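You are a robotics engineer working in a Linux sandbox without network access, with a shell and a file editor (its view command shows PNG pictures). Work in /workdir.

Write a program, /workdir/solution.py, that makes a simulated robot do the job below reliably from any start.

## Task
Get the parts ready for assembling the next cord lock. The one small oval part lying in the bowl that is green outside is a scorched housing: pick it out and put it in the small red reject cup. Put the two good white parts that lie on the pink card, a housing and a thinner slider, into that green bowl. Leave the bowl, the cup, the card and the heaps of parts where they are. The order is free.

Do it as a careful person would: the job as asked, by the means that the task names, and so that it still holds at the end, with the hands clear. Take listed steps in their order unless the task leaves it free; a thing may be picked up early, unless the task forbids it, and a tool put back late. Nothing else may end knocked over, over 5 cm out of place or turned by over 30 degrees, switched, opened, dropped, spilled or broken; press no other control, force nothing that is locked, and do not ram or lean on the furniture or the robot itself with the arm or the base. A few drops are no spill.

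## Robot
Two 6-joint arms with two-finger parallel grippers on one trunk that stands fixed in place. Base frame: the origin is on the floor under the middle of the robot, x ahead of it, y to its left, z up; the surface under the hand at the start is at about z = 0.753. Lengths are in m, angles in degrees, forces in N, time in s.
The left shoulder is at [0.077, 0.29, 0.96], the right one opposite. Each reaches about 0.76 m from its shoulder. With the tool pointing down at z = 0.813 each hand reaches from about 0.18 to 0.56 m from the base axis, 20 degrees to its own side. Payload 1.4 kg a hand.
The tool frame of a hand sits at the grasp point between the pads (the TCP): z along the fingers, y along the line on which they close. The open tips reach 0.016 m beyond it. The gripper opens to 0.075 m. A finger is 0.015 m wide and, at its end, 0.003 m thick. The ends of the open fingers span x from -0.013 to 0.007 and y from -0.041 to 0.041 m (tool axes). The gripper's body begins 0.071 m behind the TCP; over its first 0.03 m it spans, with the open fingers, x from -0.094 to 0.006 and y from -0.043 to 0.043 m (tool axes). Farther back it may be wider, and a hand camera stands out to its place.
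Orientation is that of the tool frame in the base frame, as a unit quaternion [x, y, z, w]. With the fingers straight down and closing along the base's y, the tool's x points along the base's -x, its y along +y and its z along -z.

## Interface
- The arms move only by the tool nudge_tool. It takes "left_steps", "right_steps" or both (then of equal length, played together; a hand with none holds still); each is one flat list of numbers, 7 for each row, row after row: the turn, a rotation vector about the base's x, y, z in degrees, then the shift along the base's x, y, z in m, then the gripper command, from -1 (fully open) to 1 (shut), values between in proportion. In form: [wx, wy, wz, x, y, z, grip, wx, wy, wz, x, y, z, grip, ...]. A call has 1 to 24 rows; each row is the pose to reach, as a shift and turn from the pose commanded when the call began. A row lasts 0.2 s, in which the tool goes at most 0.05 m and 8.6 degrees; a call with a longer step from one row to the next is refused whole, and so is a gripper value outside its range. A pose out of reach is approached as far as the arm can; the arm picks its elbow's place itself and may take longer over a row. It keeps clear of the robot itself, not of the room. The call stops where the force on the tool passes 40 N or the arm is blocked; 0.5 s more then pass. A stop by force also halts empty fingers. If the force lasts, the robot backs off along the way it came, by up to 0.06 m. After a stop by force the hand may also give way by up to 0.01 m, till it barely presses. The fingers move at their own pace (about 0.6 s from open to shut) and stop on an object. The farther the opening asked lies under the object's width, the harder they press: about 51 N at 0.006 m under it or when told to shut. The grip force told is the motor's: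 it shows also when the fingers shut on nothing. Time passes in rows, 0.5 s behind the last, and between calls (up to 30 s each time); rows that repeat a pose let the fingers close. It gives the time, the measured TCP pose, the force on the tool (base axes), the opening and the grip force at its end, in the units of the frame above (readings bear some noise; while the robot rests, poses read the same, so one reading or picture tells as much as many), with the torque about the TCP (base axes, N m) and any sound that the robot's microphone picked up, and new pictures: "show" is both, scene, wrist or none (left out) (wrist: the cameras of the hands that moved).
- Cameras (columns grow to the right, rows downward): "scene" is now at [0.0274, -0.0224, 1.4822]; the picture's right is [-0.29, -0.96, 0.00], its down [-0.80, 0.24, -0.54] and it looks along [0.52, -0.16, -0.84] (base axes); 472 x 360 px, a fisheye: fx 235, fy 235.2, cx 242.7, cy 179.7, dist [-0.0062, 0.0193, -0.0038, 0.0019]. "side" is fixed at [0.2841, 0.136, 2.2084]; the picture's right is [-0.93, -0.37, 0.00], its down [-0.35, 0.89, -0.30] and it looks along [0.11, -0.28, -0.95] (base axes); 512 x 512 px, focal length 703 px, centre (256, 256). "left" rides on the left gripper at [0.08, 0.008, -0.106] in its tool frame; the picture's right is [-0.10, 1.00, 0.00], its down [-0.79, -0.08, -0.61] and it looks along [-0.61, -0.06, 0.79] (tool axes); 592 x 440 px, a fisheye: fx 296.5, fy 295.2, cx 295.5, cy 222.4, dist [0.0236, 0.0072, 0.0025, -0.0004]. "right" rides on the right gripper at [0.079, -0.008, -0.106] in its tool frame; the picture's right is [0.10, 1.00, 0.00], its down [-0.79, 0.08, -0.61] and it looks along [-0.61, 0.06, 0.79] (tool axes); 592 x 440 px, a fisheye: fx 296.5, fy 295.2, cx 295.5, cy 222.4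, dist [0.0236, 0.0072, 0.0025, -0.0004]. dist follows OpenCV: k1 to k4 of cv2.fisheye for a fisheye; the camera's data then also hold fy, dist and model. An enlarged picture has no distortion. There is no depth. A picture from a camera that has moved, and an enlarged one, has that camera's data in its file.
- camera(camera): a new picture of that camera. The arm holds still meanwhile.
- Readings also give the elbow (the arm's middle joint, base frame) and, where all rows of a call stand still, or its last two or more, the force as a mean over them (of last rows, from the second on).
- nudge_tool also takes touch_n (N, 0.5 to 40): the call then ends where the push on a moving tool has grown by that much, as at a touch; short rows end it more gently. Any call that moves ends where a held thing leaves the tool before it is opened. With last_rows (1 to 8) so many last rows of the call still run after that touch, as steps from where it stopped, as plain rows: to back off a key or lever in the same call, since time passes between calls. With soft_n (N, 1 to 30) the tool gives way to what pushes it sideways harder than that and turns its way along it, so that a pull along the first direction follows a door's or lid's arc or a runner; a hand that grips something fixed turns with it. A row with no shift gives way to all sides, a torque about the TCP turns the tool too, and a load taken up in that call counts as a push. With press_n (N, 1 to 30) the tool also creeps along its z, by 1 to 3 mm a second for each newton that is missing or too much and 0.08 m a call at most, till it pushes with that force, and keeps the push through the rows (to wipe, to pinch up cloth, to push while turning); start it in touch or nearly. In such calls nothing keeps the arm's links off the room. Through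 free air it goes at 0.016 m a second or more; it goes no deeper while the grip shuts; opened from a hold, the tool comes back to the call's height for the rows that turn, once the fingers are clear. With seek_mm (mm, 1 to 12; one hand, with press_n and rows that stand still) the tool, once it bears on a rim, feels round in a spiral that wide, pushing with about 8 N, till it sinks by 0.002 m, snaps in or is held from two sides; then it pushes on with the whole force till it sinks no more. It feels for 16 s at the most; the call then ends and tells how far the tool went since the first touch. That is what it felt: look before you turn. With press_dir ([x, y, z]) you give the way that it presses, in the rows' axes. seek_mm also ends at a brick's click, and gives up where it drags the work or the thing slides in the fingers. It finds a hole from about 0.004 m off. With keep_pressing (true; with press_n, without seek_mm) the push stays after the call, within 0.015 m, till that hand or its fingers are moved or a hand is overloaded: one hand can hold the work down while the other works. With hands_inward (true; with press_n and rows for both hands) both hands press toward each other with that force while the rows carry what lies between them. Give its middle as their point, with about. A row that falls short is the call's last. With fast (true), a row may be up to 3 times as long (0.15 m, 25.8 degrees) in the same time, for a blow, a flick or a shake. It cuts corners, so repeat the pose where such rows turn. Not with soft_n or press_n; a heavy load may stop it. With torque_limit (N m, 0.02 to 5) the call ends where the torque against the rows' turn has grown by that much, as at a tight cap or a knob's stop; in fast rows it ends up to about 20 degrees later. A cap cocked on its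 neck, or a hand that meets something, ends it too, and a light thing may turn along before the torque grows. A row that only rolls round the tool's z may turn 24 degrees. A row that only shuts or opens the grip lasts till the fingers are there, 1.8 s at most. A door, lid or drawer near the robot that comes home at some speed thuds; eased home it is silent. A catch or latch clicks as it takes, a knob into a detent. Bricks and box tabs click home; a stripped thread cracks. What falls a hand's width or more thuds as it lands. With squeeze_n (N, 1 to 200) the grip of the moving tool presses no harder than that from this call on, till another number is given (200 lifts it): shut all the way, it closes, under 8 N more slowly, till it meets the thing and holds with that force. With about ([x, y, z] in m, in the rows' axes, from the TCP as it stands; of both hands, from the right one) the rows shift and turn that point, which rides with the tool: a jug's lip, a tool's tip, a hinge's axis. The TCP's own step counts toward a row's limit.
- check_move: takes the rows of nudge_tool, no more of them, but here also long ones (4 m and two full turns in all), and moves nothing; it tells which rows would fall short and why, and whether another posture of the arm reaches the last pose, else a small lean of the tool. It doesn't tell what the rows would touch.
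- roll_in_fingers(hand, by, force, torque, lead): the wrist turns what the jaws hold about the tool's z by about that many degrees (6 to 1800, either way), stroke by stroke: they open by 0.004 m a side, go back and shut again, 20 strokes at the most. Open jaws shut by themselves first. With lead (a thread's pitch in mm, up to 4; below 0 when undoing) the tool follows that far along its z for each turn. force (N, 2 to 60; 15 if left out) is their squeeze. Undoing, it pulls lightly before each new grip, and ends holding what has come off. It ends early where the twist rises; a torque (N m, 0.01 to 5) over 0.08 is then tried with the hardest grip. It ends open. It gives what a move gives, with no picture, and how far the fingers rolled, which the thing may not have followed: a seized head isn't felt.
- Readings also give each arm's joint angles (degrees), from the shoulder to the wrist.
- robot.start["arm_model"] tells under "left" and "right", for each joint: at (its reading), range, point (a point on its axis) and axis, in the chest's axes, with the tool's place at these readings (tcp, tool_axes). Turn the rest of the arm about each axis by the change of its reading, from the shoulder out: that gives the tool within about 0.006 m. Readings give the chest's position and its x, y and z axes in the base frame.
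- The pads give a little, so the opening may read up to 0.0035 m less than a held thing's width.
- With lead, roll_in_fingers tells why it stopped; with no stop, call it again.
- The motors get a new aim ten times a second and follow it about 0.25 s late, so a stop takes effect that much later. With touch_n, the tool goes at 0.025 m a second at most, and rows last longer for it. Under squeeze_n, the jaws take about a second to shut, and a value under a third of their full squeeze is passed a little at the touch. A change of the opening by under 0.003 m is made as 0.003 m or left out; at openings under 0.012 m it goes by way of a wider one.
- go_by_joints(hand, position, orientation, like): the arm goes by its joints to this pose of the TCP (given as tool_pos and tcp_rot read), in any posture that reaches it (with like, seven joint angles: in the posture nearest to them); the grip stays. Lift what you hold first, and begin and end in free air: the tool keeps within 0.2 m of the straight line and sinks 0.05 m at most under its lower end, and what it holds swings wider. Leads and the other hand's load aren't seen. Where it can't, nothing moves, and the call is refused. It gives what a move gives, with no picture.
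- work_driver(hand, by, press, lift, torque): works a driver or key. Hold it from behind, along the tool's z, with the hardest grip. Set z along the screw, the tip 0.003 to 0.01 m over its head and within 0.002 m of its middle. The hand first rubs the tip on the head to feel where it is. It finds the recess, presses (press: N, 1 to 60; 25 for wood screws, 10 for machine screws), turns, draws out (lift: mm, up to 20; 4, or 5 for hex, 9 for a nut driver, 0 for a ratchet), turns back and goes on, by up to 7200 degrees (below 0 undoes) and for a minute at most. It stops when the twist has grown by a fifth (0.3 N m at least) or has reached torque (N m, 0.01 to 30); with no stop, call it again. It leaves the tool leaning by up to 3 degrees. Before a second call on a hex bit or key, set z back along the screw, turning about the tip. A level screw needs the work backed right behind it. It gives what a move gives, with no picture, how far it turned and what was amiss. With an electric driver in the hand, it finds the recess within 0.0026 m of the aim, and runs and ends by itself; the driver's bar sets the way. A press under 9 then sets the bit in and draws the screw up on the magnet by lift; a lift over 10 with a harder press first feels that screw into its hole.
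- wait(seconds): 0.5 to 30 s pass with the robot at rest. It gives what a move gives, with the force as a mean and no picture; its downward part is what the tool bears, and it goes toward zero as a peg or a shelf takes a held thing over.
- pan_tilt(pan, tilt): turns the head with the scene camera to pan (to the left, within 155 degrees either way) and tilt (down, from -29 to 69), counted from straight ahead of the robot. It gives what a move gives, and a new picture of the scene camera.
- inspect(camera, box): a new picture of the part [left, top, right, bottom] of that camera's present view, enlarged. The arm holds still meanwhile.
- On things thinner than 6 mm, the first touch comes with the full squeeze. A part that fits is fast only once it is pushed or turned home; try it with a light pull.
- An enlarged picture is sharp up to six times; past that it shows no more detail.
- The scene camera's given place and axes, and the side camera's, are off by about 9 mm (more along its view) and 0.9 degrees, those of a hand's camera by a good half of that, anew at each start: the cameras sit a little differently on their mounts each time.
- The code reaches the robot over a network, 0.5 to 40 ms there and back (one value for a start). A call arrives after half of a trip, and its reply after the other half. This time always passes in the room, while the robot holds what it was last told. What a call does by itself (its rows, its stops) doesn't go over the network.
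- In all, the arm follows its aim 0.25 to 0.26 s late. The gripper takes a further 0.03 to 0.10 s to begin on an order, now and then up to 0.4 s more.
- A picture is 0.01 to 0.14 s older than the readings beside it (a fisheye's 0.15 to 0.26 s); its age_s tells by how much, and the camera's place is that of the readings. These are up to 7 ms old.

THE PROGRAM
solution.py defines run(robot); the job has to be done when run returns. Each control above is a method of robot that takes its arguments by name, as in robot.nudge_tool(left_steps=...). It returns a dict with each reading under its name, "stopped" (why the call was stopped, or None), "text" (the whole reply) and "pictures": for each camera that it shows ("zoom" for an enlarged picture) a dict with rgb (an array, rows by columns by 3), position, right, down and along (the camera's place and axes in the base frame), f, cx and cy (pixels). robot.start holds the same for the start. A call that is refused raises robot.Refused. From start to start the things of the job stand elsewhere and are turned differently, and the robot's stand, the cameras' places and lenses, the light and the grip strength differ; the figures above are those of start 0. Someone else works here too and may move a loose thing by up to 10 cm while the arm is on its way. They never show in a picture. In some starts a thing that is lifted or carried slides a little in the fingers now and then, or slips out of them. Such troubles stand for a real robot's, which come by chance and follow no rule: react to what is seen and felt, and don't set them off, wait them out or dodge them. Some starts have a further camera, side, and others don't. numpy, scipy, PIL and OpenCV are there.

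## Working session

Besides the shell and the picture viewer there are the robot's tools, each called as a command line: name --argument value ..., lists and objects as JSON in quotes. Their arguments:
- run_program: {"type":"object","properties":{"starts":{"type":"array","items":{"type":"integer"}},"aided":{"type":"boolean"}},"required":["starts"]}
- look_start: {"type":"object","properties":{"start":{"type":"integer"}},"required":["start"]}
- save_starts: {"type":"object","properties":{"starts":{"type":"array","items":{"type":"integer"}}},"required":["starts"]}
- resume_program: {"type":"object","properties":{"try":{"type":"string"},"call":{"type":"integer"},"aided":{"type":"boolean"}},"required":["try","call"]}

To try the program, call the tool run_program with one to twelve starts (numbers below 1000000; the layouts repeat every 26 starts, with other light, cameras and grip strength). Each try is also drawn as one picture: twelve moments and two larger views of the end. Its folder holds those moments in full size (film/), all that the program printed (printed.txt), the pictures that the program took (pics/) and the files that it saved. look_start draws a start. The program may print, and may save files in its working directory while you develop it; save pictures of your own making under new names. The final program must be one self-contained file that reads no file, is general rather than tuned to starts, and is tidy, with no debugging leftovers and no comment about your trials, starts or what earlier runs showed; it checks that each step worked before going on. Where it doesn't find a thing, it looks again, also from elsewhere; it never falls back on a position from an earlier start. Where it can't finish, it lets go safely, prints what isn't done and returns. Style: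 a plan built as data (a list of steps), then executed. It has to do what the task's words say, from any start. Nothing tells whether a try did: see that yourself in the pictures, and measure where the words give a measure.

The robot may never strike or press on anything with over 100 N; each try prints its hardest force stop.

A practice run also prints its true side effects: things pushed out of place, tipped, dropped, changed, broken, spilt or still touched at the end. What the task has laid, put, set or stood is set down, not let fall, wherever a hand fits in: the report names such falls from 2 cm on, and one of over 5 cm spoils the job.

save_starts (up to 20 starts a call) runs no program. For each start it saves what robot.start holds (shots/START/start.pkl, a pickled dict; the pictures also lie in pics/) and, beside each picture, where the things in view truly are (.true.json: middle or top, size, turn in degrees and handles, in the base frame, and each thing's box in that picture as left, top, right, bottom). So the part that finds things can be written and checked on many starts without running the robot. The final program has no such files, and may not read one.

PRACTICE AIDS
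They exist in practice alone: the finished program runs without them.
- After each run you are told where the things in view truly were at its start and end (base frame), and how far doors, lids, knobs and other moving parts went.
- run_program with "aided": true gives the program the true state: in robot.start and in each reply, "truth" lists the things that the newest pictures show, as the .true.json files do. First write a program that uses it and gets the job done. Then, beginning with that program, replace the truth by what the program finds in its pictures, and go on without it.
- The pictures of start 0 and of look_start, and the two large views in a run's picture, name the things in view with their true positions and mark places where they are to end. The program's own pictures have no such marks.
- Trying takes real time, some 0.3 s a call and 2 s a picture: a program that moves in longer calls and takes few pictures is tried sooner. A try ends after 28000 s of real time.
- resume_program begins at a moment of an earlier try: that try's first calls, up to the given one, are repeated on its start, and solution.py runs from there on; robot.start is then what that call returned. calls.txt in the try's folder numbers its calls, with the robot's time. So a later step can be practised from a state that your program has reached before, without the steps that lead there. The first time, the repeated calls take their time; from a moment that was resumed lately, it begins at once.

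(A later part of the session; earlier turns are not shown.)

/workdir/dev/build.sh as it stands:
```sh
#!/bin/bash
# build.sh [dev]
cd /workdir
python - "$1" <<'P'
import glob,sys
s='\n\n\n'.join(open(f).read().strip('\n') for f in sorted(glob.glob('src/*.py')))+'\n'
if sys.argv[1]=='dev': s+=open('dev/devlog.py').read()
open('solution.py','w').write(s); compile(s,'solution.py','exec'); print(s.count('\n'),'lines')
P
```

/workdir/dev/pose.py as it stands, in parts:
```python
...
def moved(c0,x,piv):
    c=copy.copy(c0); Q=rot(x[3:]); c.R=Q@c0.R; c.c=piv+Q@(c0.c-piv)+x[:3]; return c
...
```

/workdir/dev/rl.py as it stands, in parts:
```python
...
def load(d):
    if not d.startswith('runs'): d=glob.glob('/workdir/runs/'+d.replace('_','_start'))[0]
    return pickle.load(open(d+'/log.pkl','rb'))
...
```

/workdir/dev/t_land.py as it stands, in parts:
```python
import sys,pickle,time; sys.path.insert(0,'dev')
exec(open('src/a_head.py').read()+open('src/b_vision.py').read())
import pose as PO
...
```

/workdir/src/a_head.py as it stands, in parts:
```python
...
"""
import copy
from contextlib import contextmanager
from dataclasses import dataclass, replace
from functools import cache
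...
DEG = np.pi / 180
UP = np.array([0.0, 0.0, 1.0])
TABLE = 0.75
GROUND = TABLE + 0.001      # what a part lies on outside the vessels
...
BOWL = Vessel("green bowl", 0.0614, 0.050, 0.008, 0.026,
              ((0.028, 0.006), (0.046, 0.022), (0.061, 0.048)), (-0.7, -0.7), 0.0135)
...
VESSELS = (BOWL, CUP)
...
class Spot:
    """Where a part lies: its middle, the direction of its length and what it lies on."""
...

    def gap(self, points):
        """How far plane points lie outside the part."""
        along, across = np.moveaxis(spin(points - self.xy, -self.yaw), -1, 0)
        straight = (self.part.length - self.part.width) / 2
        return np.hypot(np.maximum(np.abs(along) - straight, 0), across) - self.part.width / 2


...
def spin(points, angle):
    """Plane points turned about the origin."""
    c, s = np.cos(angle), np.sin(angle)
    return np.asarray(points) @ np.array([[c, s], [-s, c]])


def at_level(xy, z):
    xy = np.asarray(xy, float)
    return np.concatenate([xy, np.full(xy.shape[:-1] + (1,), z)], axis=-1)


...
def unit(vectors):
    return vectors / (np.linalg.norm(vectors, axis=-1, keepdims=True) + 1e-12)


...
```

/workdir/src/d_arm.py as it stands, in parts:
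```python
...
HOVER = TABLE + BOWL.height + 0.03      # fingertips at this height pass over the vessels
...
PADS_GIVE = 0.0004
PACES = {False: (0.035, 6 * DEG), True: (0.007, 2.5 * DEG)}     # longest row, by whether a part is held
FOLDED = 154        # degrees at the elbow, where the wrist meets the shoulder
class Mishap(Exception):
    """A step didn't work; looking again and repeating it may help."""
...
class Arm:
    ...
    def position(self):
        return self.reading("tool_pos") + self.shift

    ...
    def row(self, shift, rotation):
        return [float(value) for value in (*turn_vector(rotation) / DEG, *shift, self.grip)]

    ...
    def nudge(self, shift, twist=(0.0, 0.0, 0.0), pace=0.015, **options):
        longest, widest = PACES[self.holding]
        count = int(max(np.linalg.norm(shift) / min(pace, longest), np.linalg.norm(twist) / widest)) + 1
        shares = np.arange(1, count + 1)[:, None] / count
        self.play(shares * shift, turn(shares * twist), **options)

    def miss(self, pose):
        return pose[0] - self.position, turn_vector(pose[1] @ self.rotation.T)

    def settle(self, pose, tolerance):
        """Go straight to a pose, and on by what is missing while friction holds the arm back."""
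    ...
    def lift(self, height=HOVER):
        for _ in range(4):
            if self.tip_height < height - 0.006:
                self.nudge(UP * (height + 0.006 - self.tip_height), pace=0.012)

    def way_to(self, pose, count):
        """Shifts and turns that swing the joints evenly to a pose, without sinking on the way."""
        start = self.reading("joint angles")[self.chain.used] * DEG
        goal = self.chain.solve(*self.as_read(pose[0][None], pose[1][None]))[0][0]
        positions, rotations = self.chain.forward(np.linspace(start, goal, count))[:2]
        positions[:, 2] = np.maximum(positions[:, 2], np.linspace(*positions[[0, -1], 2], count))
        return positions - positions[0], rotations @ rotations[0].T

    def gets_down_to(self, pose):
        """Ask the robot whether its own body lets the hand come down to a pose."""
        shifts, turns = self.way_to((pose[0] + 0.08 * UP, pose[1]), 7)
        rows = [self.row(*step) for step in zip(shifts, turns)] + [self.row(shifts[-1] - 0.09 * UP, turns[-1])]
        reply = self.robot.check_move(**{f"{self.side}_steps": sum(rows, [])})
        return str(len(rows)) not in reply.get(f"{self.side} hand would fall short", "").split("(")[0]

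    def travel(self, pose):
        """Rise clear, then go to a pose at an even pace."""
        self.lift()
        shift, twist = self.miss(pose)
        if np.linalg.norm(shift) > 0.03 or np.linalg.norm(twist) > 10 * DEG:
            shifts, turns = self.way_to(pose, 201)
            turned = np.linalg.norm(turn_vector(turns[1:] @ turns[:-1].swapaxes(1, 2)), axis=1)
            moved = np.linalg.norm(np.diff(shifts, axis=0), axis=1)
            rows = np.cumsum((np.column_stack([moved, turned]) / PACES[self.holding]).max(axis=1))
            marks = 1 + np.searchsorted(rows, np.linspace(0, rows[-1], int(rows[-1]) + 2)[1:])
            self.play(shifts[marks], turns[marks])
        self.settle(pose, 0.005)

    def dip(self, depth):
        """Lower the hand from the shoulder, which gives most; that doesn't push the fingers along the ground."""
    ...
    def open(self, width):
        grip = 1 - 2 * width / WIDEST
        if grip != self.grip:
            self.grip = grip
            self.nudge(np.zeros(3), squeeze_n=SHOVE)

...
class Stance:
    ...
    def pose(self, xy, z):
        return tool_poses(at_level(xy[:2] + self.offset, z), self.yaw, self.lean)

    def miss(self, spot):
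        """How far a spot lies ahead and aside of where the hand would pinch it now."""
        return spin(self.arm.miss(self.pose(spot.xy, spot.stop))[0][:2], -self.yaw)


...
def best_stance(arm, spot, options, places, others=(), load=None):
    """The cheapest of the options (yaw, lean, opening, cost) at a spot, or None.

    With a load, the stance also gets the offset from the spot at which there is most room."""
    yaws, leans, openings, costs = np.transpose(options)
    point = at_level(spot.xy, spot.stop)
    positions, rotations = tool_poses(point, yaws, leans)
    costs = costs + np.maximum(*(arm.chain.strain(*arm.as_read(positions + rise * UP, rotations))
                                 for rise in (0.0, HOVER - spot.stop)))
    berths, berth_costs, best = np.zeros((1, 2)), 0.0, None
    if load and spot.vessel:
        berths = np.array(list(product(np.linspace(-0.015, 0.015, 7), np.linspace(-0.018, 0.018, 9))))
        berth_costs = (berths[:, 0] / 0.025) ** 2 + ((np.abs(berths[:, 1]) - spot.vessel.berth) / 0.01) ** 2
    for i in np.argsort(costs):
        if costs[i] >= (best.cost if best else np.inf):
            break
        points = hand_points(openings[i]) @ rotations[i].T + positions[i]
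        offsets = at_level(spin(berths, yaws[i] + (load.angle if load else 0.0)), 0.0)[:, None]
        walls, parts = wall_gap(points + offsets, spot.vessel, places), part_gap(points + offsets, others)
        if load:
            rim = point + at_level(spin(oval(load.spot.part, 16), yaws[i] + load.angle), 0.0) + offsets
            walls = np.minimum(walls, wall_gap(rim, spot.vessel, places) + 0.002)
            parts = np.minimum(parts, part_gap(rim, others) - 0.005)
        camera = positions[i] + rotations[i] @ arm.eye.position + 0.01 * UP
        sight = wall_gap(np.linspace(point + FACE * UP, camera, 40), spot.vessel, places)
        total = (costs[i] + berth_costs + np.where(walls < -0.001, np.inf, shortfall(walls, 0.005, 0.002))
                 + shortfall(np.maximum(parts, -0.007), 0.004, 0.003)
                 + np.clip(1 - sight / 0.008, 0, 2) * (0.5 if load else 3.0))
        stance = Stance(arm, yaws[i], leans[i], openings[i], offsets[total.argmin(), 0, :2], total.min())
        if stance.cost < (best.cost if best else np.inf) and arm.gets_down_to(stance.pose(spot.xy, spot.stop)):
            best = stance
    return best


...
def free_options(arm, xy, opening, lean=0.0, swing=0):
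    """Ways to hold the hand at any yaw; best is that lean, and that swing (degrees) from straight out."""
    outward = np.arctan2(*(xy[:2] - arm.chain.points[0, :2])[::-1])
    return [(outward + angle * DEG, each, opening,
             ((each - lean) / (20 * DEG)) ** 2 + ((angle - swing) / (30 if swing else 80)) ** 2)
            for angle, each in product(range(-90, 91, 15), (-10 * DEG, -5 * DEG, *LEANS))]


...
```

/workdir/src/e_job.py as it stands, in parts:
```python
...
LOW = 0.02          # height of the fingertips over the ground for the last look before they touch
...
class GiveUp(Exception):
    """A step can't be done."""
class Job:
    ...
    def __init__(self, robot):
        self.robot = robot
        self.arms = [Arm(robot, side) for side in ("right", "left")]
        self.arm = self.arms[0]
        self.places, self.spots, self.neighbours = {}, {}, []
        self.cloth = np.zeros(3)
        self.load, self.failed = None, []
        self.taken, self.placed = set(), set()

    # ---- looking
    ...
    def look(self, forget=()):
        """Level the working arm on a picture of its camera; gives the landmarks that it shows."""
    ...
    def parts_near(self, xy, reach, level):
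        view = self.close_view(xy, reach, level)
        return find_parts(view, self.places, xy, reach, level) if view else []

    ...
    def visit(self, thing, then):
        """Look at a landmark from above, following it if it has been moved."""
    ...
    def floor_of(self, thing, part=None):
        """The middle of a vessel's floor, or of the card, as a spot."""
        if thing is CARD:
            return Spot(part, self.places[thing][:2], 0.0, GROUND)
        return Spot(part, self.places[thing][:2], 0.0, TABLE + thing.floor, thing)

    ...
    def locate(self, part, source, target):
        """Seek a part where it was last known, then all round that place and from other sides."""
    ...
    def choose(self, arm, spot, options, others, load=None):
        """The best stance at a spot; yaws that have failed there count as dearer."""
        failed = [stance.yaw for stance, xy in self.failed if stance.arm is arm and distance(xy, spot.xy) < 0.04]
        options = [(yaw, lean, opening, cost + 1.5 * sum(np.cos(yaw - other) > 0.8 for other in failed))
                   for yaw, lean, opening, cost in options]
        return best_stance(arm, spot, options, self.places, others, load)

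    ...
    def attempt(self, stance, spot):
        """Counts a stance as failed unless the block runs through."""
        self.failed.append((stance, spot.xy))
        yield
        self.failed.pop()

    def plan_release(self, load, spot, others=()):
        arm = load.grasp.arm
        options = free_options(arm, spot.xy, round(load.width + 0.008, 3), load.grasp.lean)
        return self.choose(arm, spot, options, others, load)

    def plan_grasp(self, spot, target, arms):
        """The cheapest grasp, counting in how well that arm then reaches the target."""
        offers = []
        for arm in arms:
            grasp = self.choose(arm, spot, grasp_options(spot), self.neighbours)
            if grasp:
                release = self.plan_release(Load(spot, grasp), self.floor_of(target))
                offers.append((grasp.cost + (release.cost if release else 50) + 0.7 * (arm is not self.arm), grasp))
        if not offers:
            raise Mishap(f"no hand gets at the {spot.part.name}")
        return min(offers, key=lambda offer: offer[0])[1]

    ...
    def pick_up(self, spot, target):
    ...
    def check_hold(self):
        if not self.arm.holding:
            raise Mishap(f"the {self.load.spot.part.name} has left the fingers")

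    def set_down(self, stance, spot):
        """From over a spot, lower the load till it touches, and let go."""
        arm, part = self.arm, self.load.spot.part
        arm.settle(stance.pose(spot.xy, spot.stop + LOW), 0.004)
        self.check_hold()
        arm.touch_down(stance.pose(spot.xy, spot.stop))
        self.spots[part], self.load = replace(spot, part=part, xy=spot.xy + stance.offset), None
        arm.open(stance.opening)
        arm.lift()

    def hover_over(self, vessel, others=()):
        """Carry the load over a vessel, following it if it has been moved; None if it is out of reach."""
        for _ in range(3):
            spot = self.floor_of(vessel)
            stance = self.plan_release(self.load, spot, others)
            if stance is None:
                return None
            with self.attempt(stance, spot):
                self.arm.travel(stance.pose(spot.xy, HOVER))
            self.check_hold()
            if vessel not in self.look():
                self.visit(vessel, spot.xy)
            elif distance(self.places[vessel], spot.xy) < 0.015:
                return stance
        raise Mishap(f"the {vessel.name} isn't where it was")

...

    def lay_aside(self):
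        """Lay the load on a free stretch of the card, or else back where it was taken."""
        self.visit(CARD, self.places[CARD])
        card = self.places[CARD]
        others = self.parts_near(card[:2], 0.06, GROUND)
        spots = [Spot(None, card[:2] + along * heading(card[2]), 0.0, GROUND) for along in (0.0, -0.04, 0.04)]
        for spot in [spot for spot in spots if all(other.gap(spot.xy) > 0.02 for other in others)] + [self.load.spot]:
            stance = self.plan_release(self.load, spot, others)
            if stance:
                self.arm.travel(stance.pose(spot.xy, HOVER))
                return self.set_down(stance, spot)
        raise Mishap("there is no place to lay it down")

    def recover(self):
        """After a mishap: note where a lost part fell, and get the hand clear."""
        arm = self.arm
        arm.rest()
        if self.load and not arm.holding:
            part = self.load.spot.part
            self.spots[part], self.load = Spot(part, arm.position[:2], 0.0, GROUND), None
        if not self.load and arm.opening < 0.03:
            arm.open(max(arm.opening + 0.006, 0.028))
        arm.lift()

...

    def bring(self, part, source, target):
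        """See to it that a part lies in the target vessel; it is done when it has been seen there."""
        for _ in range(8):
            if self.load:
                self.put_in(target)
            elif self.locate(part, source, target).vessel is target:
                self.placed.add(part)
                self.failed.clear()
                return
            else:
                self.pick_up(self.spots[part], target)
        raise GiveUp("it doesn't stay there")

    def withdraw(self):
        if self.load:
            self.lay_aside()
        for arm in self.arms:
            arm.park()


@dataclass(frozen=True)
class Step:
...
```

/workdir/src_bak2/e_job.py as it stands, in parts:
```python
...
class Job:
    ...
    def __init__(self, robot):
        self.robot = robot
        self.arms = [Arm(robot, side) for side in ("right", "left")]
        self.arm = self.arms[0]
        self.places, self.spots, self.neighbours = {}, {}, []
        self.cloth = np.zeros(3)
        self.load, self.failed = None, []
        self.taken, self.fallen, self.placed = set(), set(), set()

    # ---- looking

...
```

View /workdir/runs/036_start55/film.png

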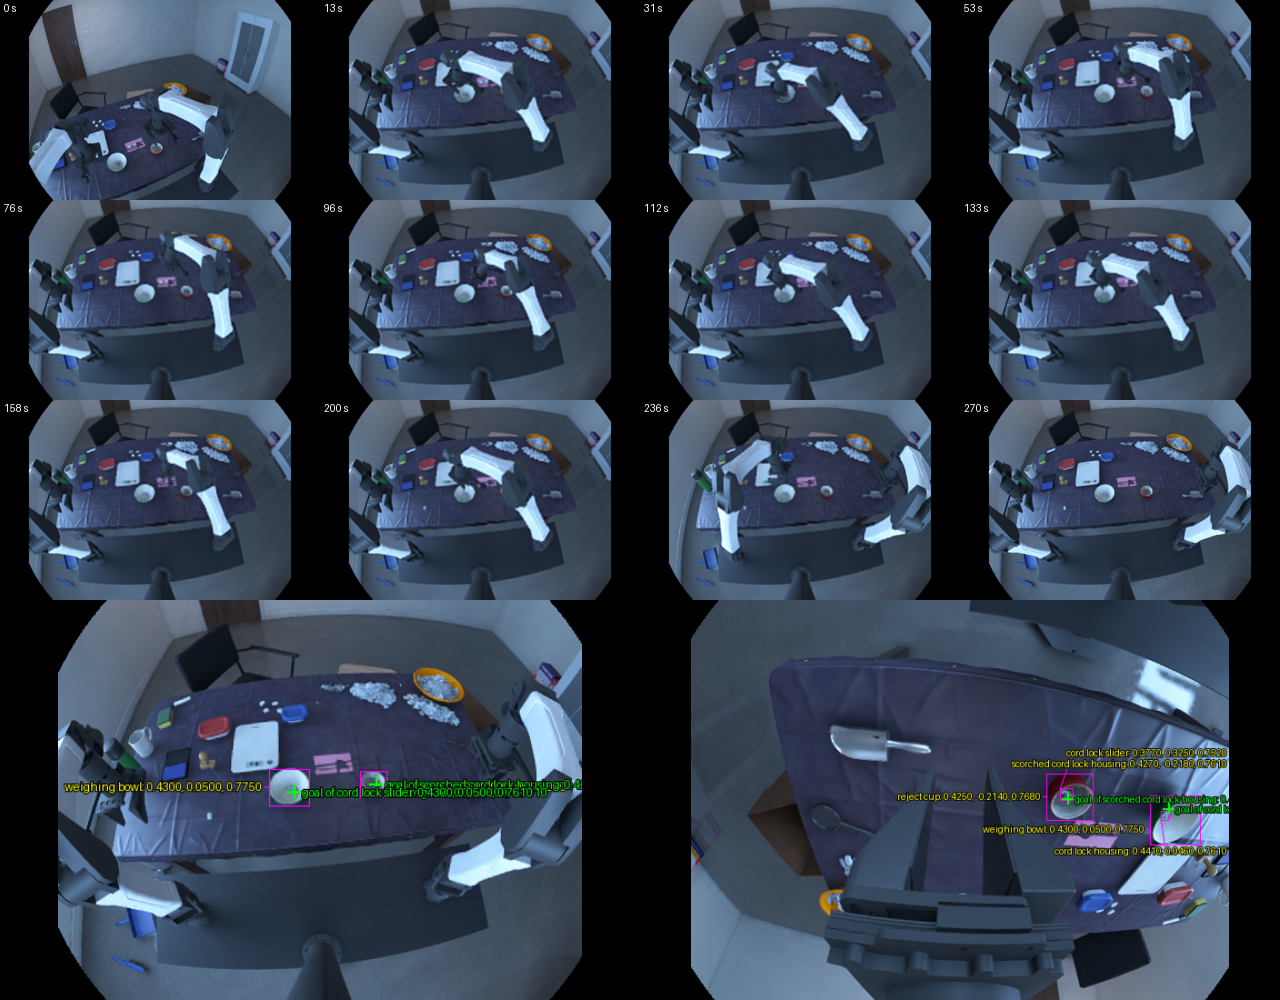

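```bash
cd /workdir && for r in 029_start11 031_start1 032_start33 032_start35; do echo == $r; grep -E "SHUT|left the tool" runs/$r/notes.txt | cut -c1-100 | head -12; done; ls runs/036_start55 runs/036_start55/film
```

```text
== 029_start11
 38  55.6 SHUT 16.5 6.8
 89 134.0 SHUT 25.1 6.6
132 192.4 SHUT 21.5 2.8
133 194.7 !! play the left arm stopped: stopped in row 5 (left hand): the held thing left the tool; 
174 244.1 SHUT 22.1 6.0
175 245.9 !! play the left arm stopped: stopped in row 6 (left hand): the held thing left the tool; 
200 276.5 SHUT 21.8 5.9
203 287.2 !! play the left arm stopped: stopped in row 19 (left hand): the held thing left the tool;
244 339.7 SHUT 0.0 15.9
270 374.9 SHUT 12.3 2.4
314 434.2 SHUT 0.0 8.0
== 031_start1
 71  95.8 SHUT 16.7 3.6
140 196.7 SHUT 16.3 6.2
200 276.7 !! play the right arm stopped: stopped in row 2 (right hand): the held thing left the tool
224 306.6 SHUT 22.0 6.6
== 032_start33
 28  40.5 SHUT 16.5 5.7
 78 108.4 SHUT 25.3 6.1
122 168.0 SHUT 22.1 6.5
124 170.4 !! play the right arm stopped: stopped in row 5 (right hand): the held thing left the tool
183 243.3 SHUT 21.9 6.9
== 032_start35
 31  41.1 SHUT 16.5 6.7
 80 113.0 SHUT 16.5 5.2
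123 171.5 SHUT 22.0 5.7
125 174.0 !! play the right arm stopped: stopped in row 6 (right hand): the held thing left the tool
151 204.9 SHUT 22.6 2.5
runs/036_start55:
calls.txt
film
film.png
log.pkl
notes.txt
pics
printed.txt
solution.py

runs/036_start55/film:
00_0s.png
01_13s.png
02_31s.png
03_53s.png
04_76s.png
05_96s.png
06_112s.png
07_133s.png
08_158s.png
09_200s.png
10_236s.png
11_270s.png
```

```bash
cd /workdir && cp -r src src_bak3 && python - <<'P'
def sub(p, pairs):
    s=open(p).read()
    for a,b in pairs:
        assert s.count(a)==1, (s.count(a), a)
        s=s.replace(a,b)
    open(p,'w').write(s)
def between(p,a,b):
    s=open(p).read(); i=s.index(a); return s[i:s.index(b,i)]
sub('src/a_head.py',[('import copy\n','import copy\nimport re\n')])
A='src/d_arm.py'
sub(A,[
('True: (0.007, 2.5 * DEG)}     #','True: (0.02, 5 * DEG)}     #'),
('self.nudge(UP * (height + 0.006 - self.tip_height), pace=0.012)','self.nudge(UP * 1.25 * (height + 0.004 - self.tip_height), pace=0.012)'),
(between(A,'    def gets_down_to','    def travel'),'''    def crowding(self, pose):
        """Ask the robot how its own body hems in the way down to a pose: a cost, infinite if it bars it."""
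        shifts, turns = self.way_to((pose[0] + 0.08 * UP, pose[1]), 7)
        rows = [self.row(*step) for step in zip(shifts, turns)]
        inward = 0.012 * unit(self.chain.points[0, :2] - pose[0][:2])
        for aside in (np.zeros(2), *(spin(inward, angle * DEG) for angle in (-50, 0, 50))):
            rows += [self.row(shifts[-1] + at_level(aside, -depth), turns[-1]) for depth in (0.0, 0.03, 0.06, 0.09)]
        short = self.robot.check_move(**{f"{self.side}_steps": sum(rows, [])}).get(f"{self.side} hand would fall short")
        if not short or "the other arm" in short:
            return 0.0
        return 6.0 if int(re.search(r"\\d+", short)[0]) > len(shifts) + 4 else np.inf

'''),
('''    def travel(self, pose):
''','''    def travel(self, pose, tolerance=0.005):
'''),
('        self.settle(pose, 0.005)\n\n    def dip','        self.settle(pose, tolerance)\n\n    def dip'),
('''        if stance.cost < (best.cost if best else np.inf) and arm.gets_down_to(stance.pose(spot.xy, spot.stop)):
            best = stance
''','''        if stance.cost < least:
            stance = replace(stance, cost=stance.cost + arm.crowding(stance.pose(spot.xy, spot.stop)))
        if stance.cost < least:
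            best, least = stance, stance.cost
'''),
('    berths, berth_costs, best = np.zeros((1, 2)), 0.0, None\n','    berths, berth_costs, best, least = np.zeros((1, 2)), 0.0, None, np.inf\n'),
('        if costs[i] >= (best.cost if best else np.inf):\n','        if costs[i] >= least:\n'),
])
J='src/e_job.py'
sub(J,[
('        self.taken, self.placed = set(), set()\n','''        self.taken, self.fallen, self.placed = set(), set(), set()
        self.contents = {vessel: [] for vessel in VESSELS}      # spots that count from the vessel's middle
'''),
(between(J,'    def plan_release','    def plan_grasp'),'''    def plan_release(self, load, spot, others=(), present=None):
        """The best stance for laying a load down, turning no more than needed from the present one."""
        arm, yaw = load.grasp.arm, (present or load.grasp).yaw
        options = free_options(arm, spot.xy, round(load.width + 0.008, 3), load.grasp.lean)
        options = [(*option, cost + np.sqrt(abs(np.sin((option[0] - yaw) / 2)))) for *option, cost in options]
        return self.choose(arm, spot, options, others, load)

'''),
('''        self.spots[part], self.load = replace(spot, part=part, xy=spot.xy + stance.offset), None
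        arm.open(stance.opening)
''','''        laid_down = replace(spot, part=part, xy=spot.xy + stance.offset, yaw=stance.yaw + self.load.angle)
        self.spots[part], self.load = laid_down, None
        self.fallen.discard(part)
        arm.open(stance.opening)
'''),
(between(J,'    def hover_over','    def lay_aside'),'''    def look_into(self, vessel):
        """Measure a vessel's place, following it if it has been moved, and what lies in it unless that is hidden."""
        if vessel not in self.look():
            self.visit(vessel, self.places[vessel])
        floor = self.floor_of(vessel)
        seen = [spot.moved(-floor.xy) for spot in self.parts_near(floor.xy, 0.028, floor.level)]
        self.contents[vessel] = max(seen, self.contents[vessel], key=len)

    def put_in(self, vessel):
        """Lay the load on a free part of a vessel's floor, or else where the other hand can fetch it."""
        arm, stance = self.arm, None
        for looks in range(5):
            floor = self.floor_of(vessel)
            others = [spot.moved(floor.xy) for spot in self.contents[vessel]]
            stance = self.plan_release(self.load, floor, others, stance)
            if stance is None:
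                return self.lay_aside()
            with self.attempt(stance, floor):
                shift, twist = arm.miss(stance.pose(floor.xy, HOVER))
                if looks and np.linalg.norm(shift) < 0.03 and np.linalg.norm(twist) < 12 * DEG:
                    arm.settle(stance.pose(floor.xy, TABLE + vessel.height + 0.008), 0.003)
                    return self.set_down(stance, floor)
                arm.travel(stance.pose(floor.xy, HOVER), 0.01)
            self.check_hold()
            self.look_into(vessel)
        raise Mishap(f"the {vessel.name} isn't where it was")

'''),
('''            self.spots[part], self.load = Spot(part, arm.position[:2], 0.0, GROUND), None
''','''            self.spots[part], self.load = Spot(part, arm.position[:2], 0.0, GROUND), None
            if arm.tip_height > TABLE + BOWL.floor + LOW:
                self.fallen.add(part)
'''),
(between(J,'    def bring','    def withdraw'),'''    def bring(self, part, source, target):
        """See to it that a part lies in the target vessel; it is done when it has been seen there.

        A good part that has fallen in is taken up again and set down."""
        for _ in range(8):
            if self.load:
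                self.put_in(target)
                continue
            spot = self.locate(part, source, target)
            if spot.vessel is target:
                middle = self.places[target][:2]
                self.contents[target] = [other.moved(-middle) for other in self.neighbours if other.vessel is target]
                if part.scorched or part not in self.fallen:
                    self.contents[target].append(spot.moved(-middle))
                    self.placed.add(part)
                    self.failed.clear()
                    return
            self.pick_up(spot, target)
        raise GiveUp("it doesn't stay there")

'''),
])
sub('src/a_head.py',[('''    def gap(self, points):
''','''    def moved(self, shift):
        return replace(self, xy=self.xy + shift)

    def gap(self, points):
''')])
P
dev/build.sh dev; grep -h "parts .* 0.028 |" runs/036_start*/notes.txt | cut -c1-150 | awk -F'|' '{print NF-1, $0}' | sort -k1,1nr | head -30
```

```text
1601 lines
1  36  49.7 parts [ 199.1 -205.2] 0.028 | earlier @[ 199. -218.] 2  cup 1.32
1  37  54.8 parts [ 438.9 -177.3] 0.028 | earlier @[ 426.1 -179.2] 93  cup 1.08
1  38  60.2 parts [ 425.9 -215. ] 0.028 | earlier @[ 418.9 -203.9] 32  cup 1.48
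1  40  61.2 parts [332.2 -71. ] 0.028 | earlier @[343.4 -64.6] 121  cup 1.73
1  42  72.6 parts [ 443.7 -131.7] 0.028 | earlier @[ 450.9 -120.5] 149  cup 1.58
1  49  64.2 parts [ 198.5 -205.4] 0.028 | earlier @[ 198.3 -218.1] 1  cup 1.27
1  49  69.9 parts [ 388.1 -101.7] 0.028 | earlier @[378.4 -92.9] 48  cup 1.53
1  53  78.0 parts [ 315.7 -122.9] 0.028 | earlier @[ 328.3 -125.5] 80  cup 1.73
1  57  80.0 parts [ 401.9 -175.3] 0.028 | earlier @[ 405.9 -162.8] 163  cup 1.68
1  62  79.1 parts [ 198.7 -205.5] 0.028 | earlier @[ 198.5 -218.3] 2  cup 1.32
1  70 113.0 parts [432.1  47.8] 0.028 | 
1  75  94.0 parts [ 199.  -205.8] 0.028 | earlier @[ 198.8 -218.7] 1  cup 1.32
1  79 113.8 parts [481.4   2.9] 0.028 | 
1  87 130.3 parts [428.4 112.7] 0.028 | 
1  89 110.4 parts [ 198.6 -205.3] 0.028 | earlier @[ 198.6 -218. ] 2  cup 1.34
1  96 141.6 parts [480.9  60.1] 0.028 | 
1  99 141.1 parts [480.5  55.3] 0.028 | 
1 101 156.1 parts [434.5  56.1] 0.028 | 
1 102 125.5 parts [ 198.3 -205.1] 0.028 | earlier @[ 198.3 -217.9] 2  cup 1.29
1 105 163.2 parts [532.2 152.4] 0.028 | 
1 115 140.5 parts [ 198.9 -206. ] 0.028 | earlier @[ 198.7 -218.8] 1  cup 1.21
1 123 171.8 parts [481.6   3.6] 0.028 | good hou@[475.9  -0.2] 126 bowl 1.99
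1 130 192.8 parts [428.4 112.2] 0.028 | good hou@[436.1 106.8] 54 bowl 1.83
1 134 163.6 parts [ 199.  -205.5] 0.028 | earlier @[ 198.9 -218.3] 2  cup 1.30
1 137 203.7 parts [432.6  57.4] 0.028 | good hou@[437.1  57.4] 51 bowl 1.79
1 143 199.8 parts [481.5  53.9] 0.028 | good hou@[488.8  63.1] 132 bowl 1.88
1 143 204.4 parts [481.9  60.4] 0.028 | good hou@[474.1  55.8] 132 bowl 2.02
1 153 231.2 parts [532.4 152.2] 0.028 | good hou@[545.9 149.2] 71 bowl 1.84
1 192 252.4 parts [ 340.3 -266.2] 0.028 | 
1 235 323.2 parts [ 340.9 -263.8] 0.028 | good hou@[ 336.4 -268.8] 5 bowl 1.74
```

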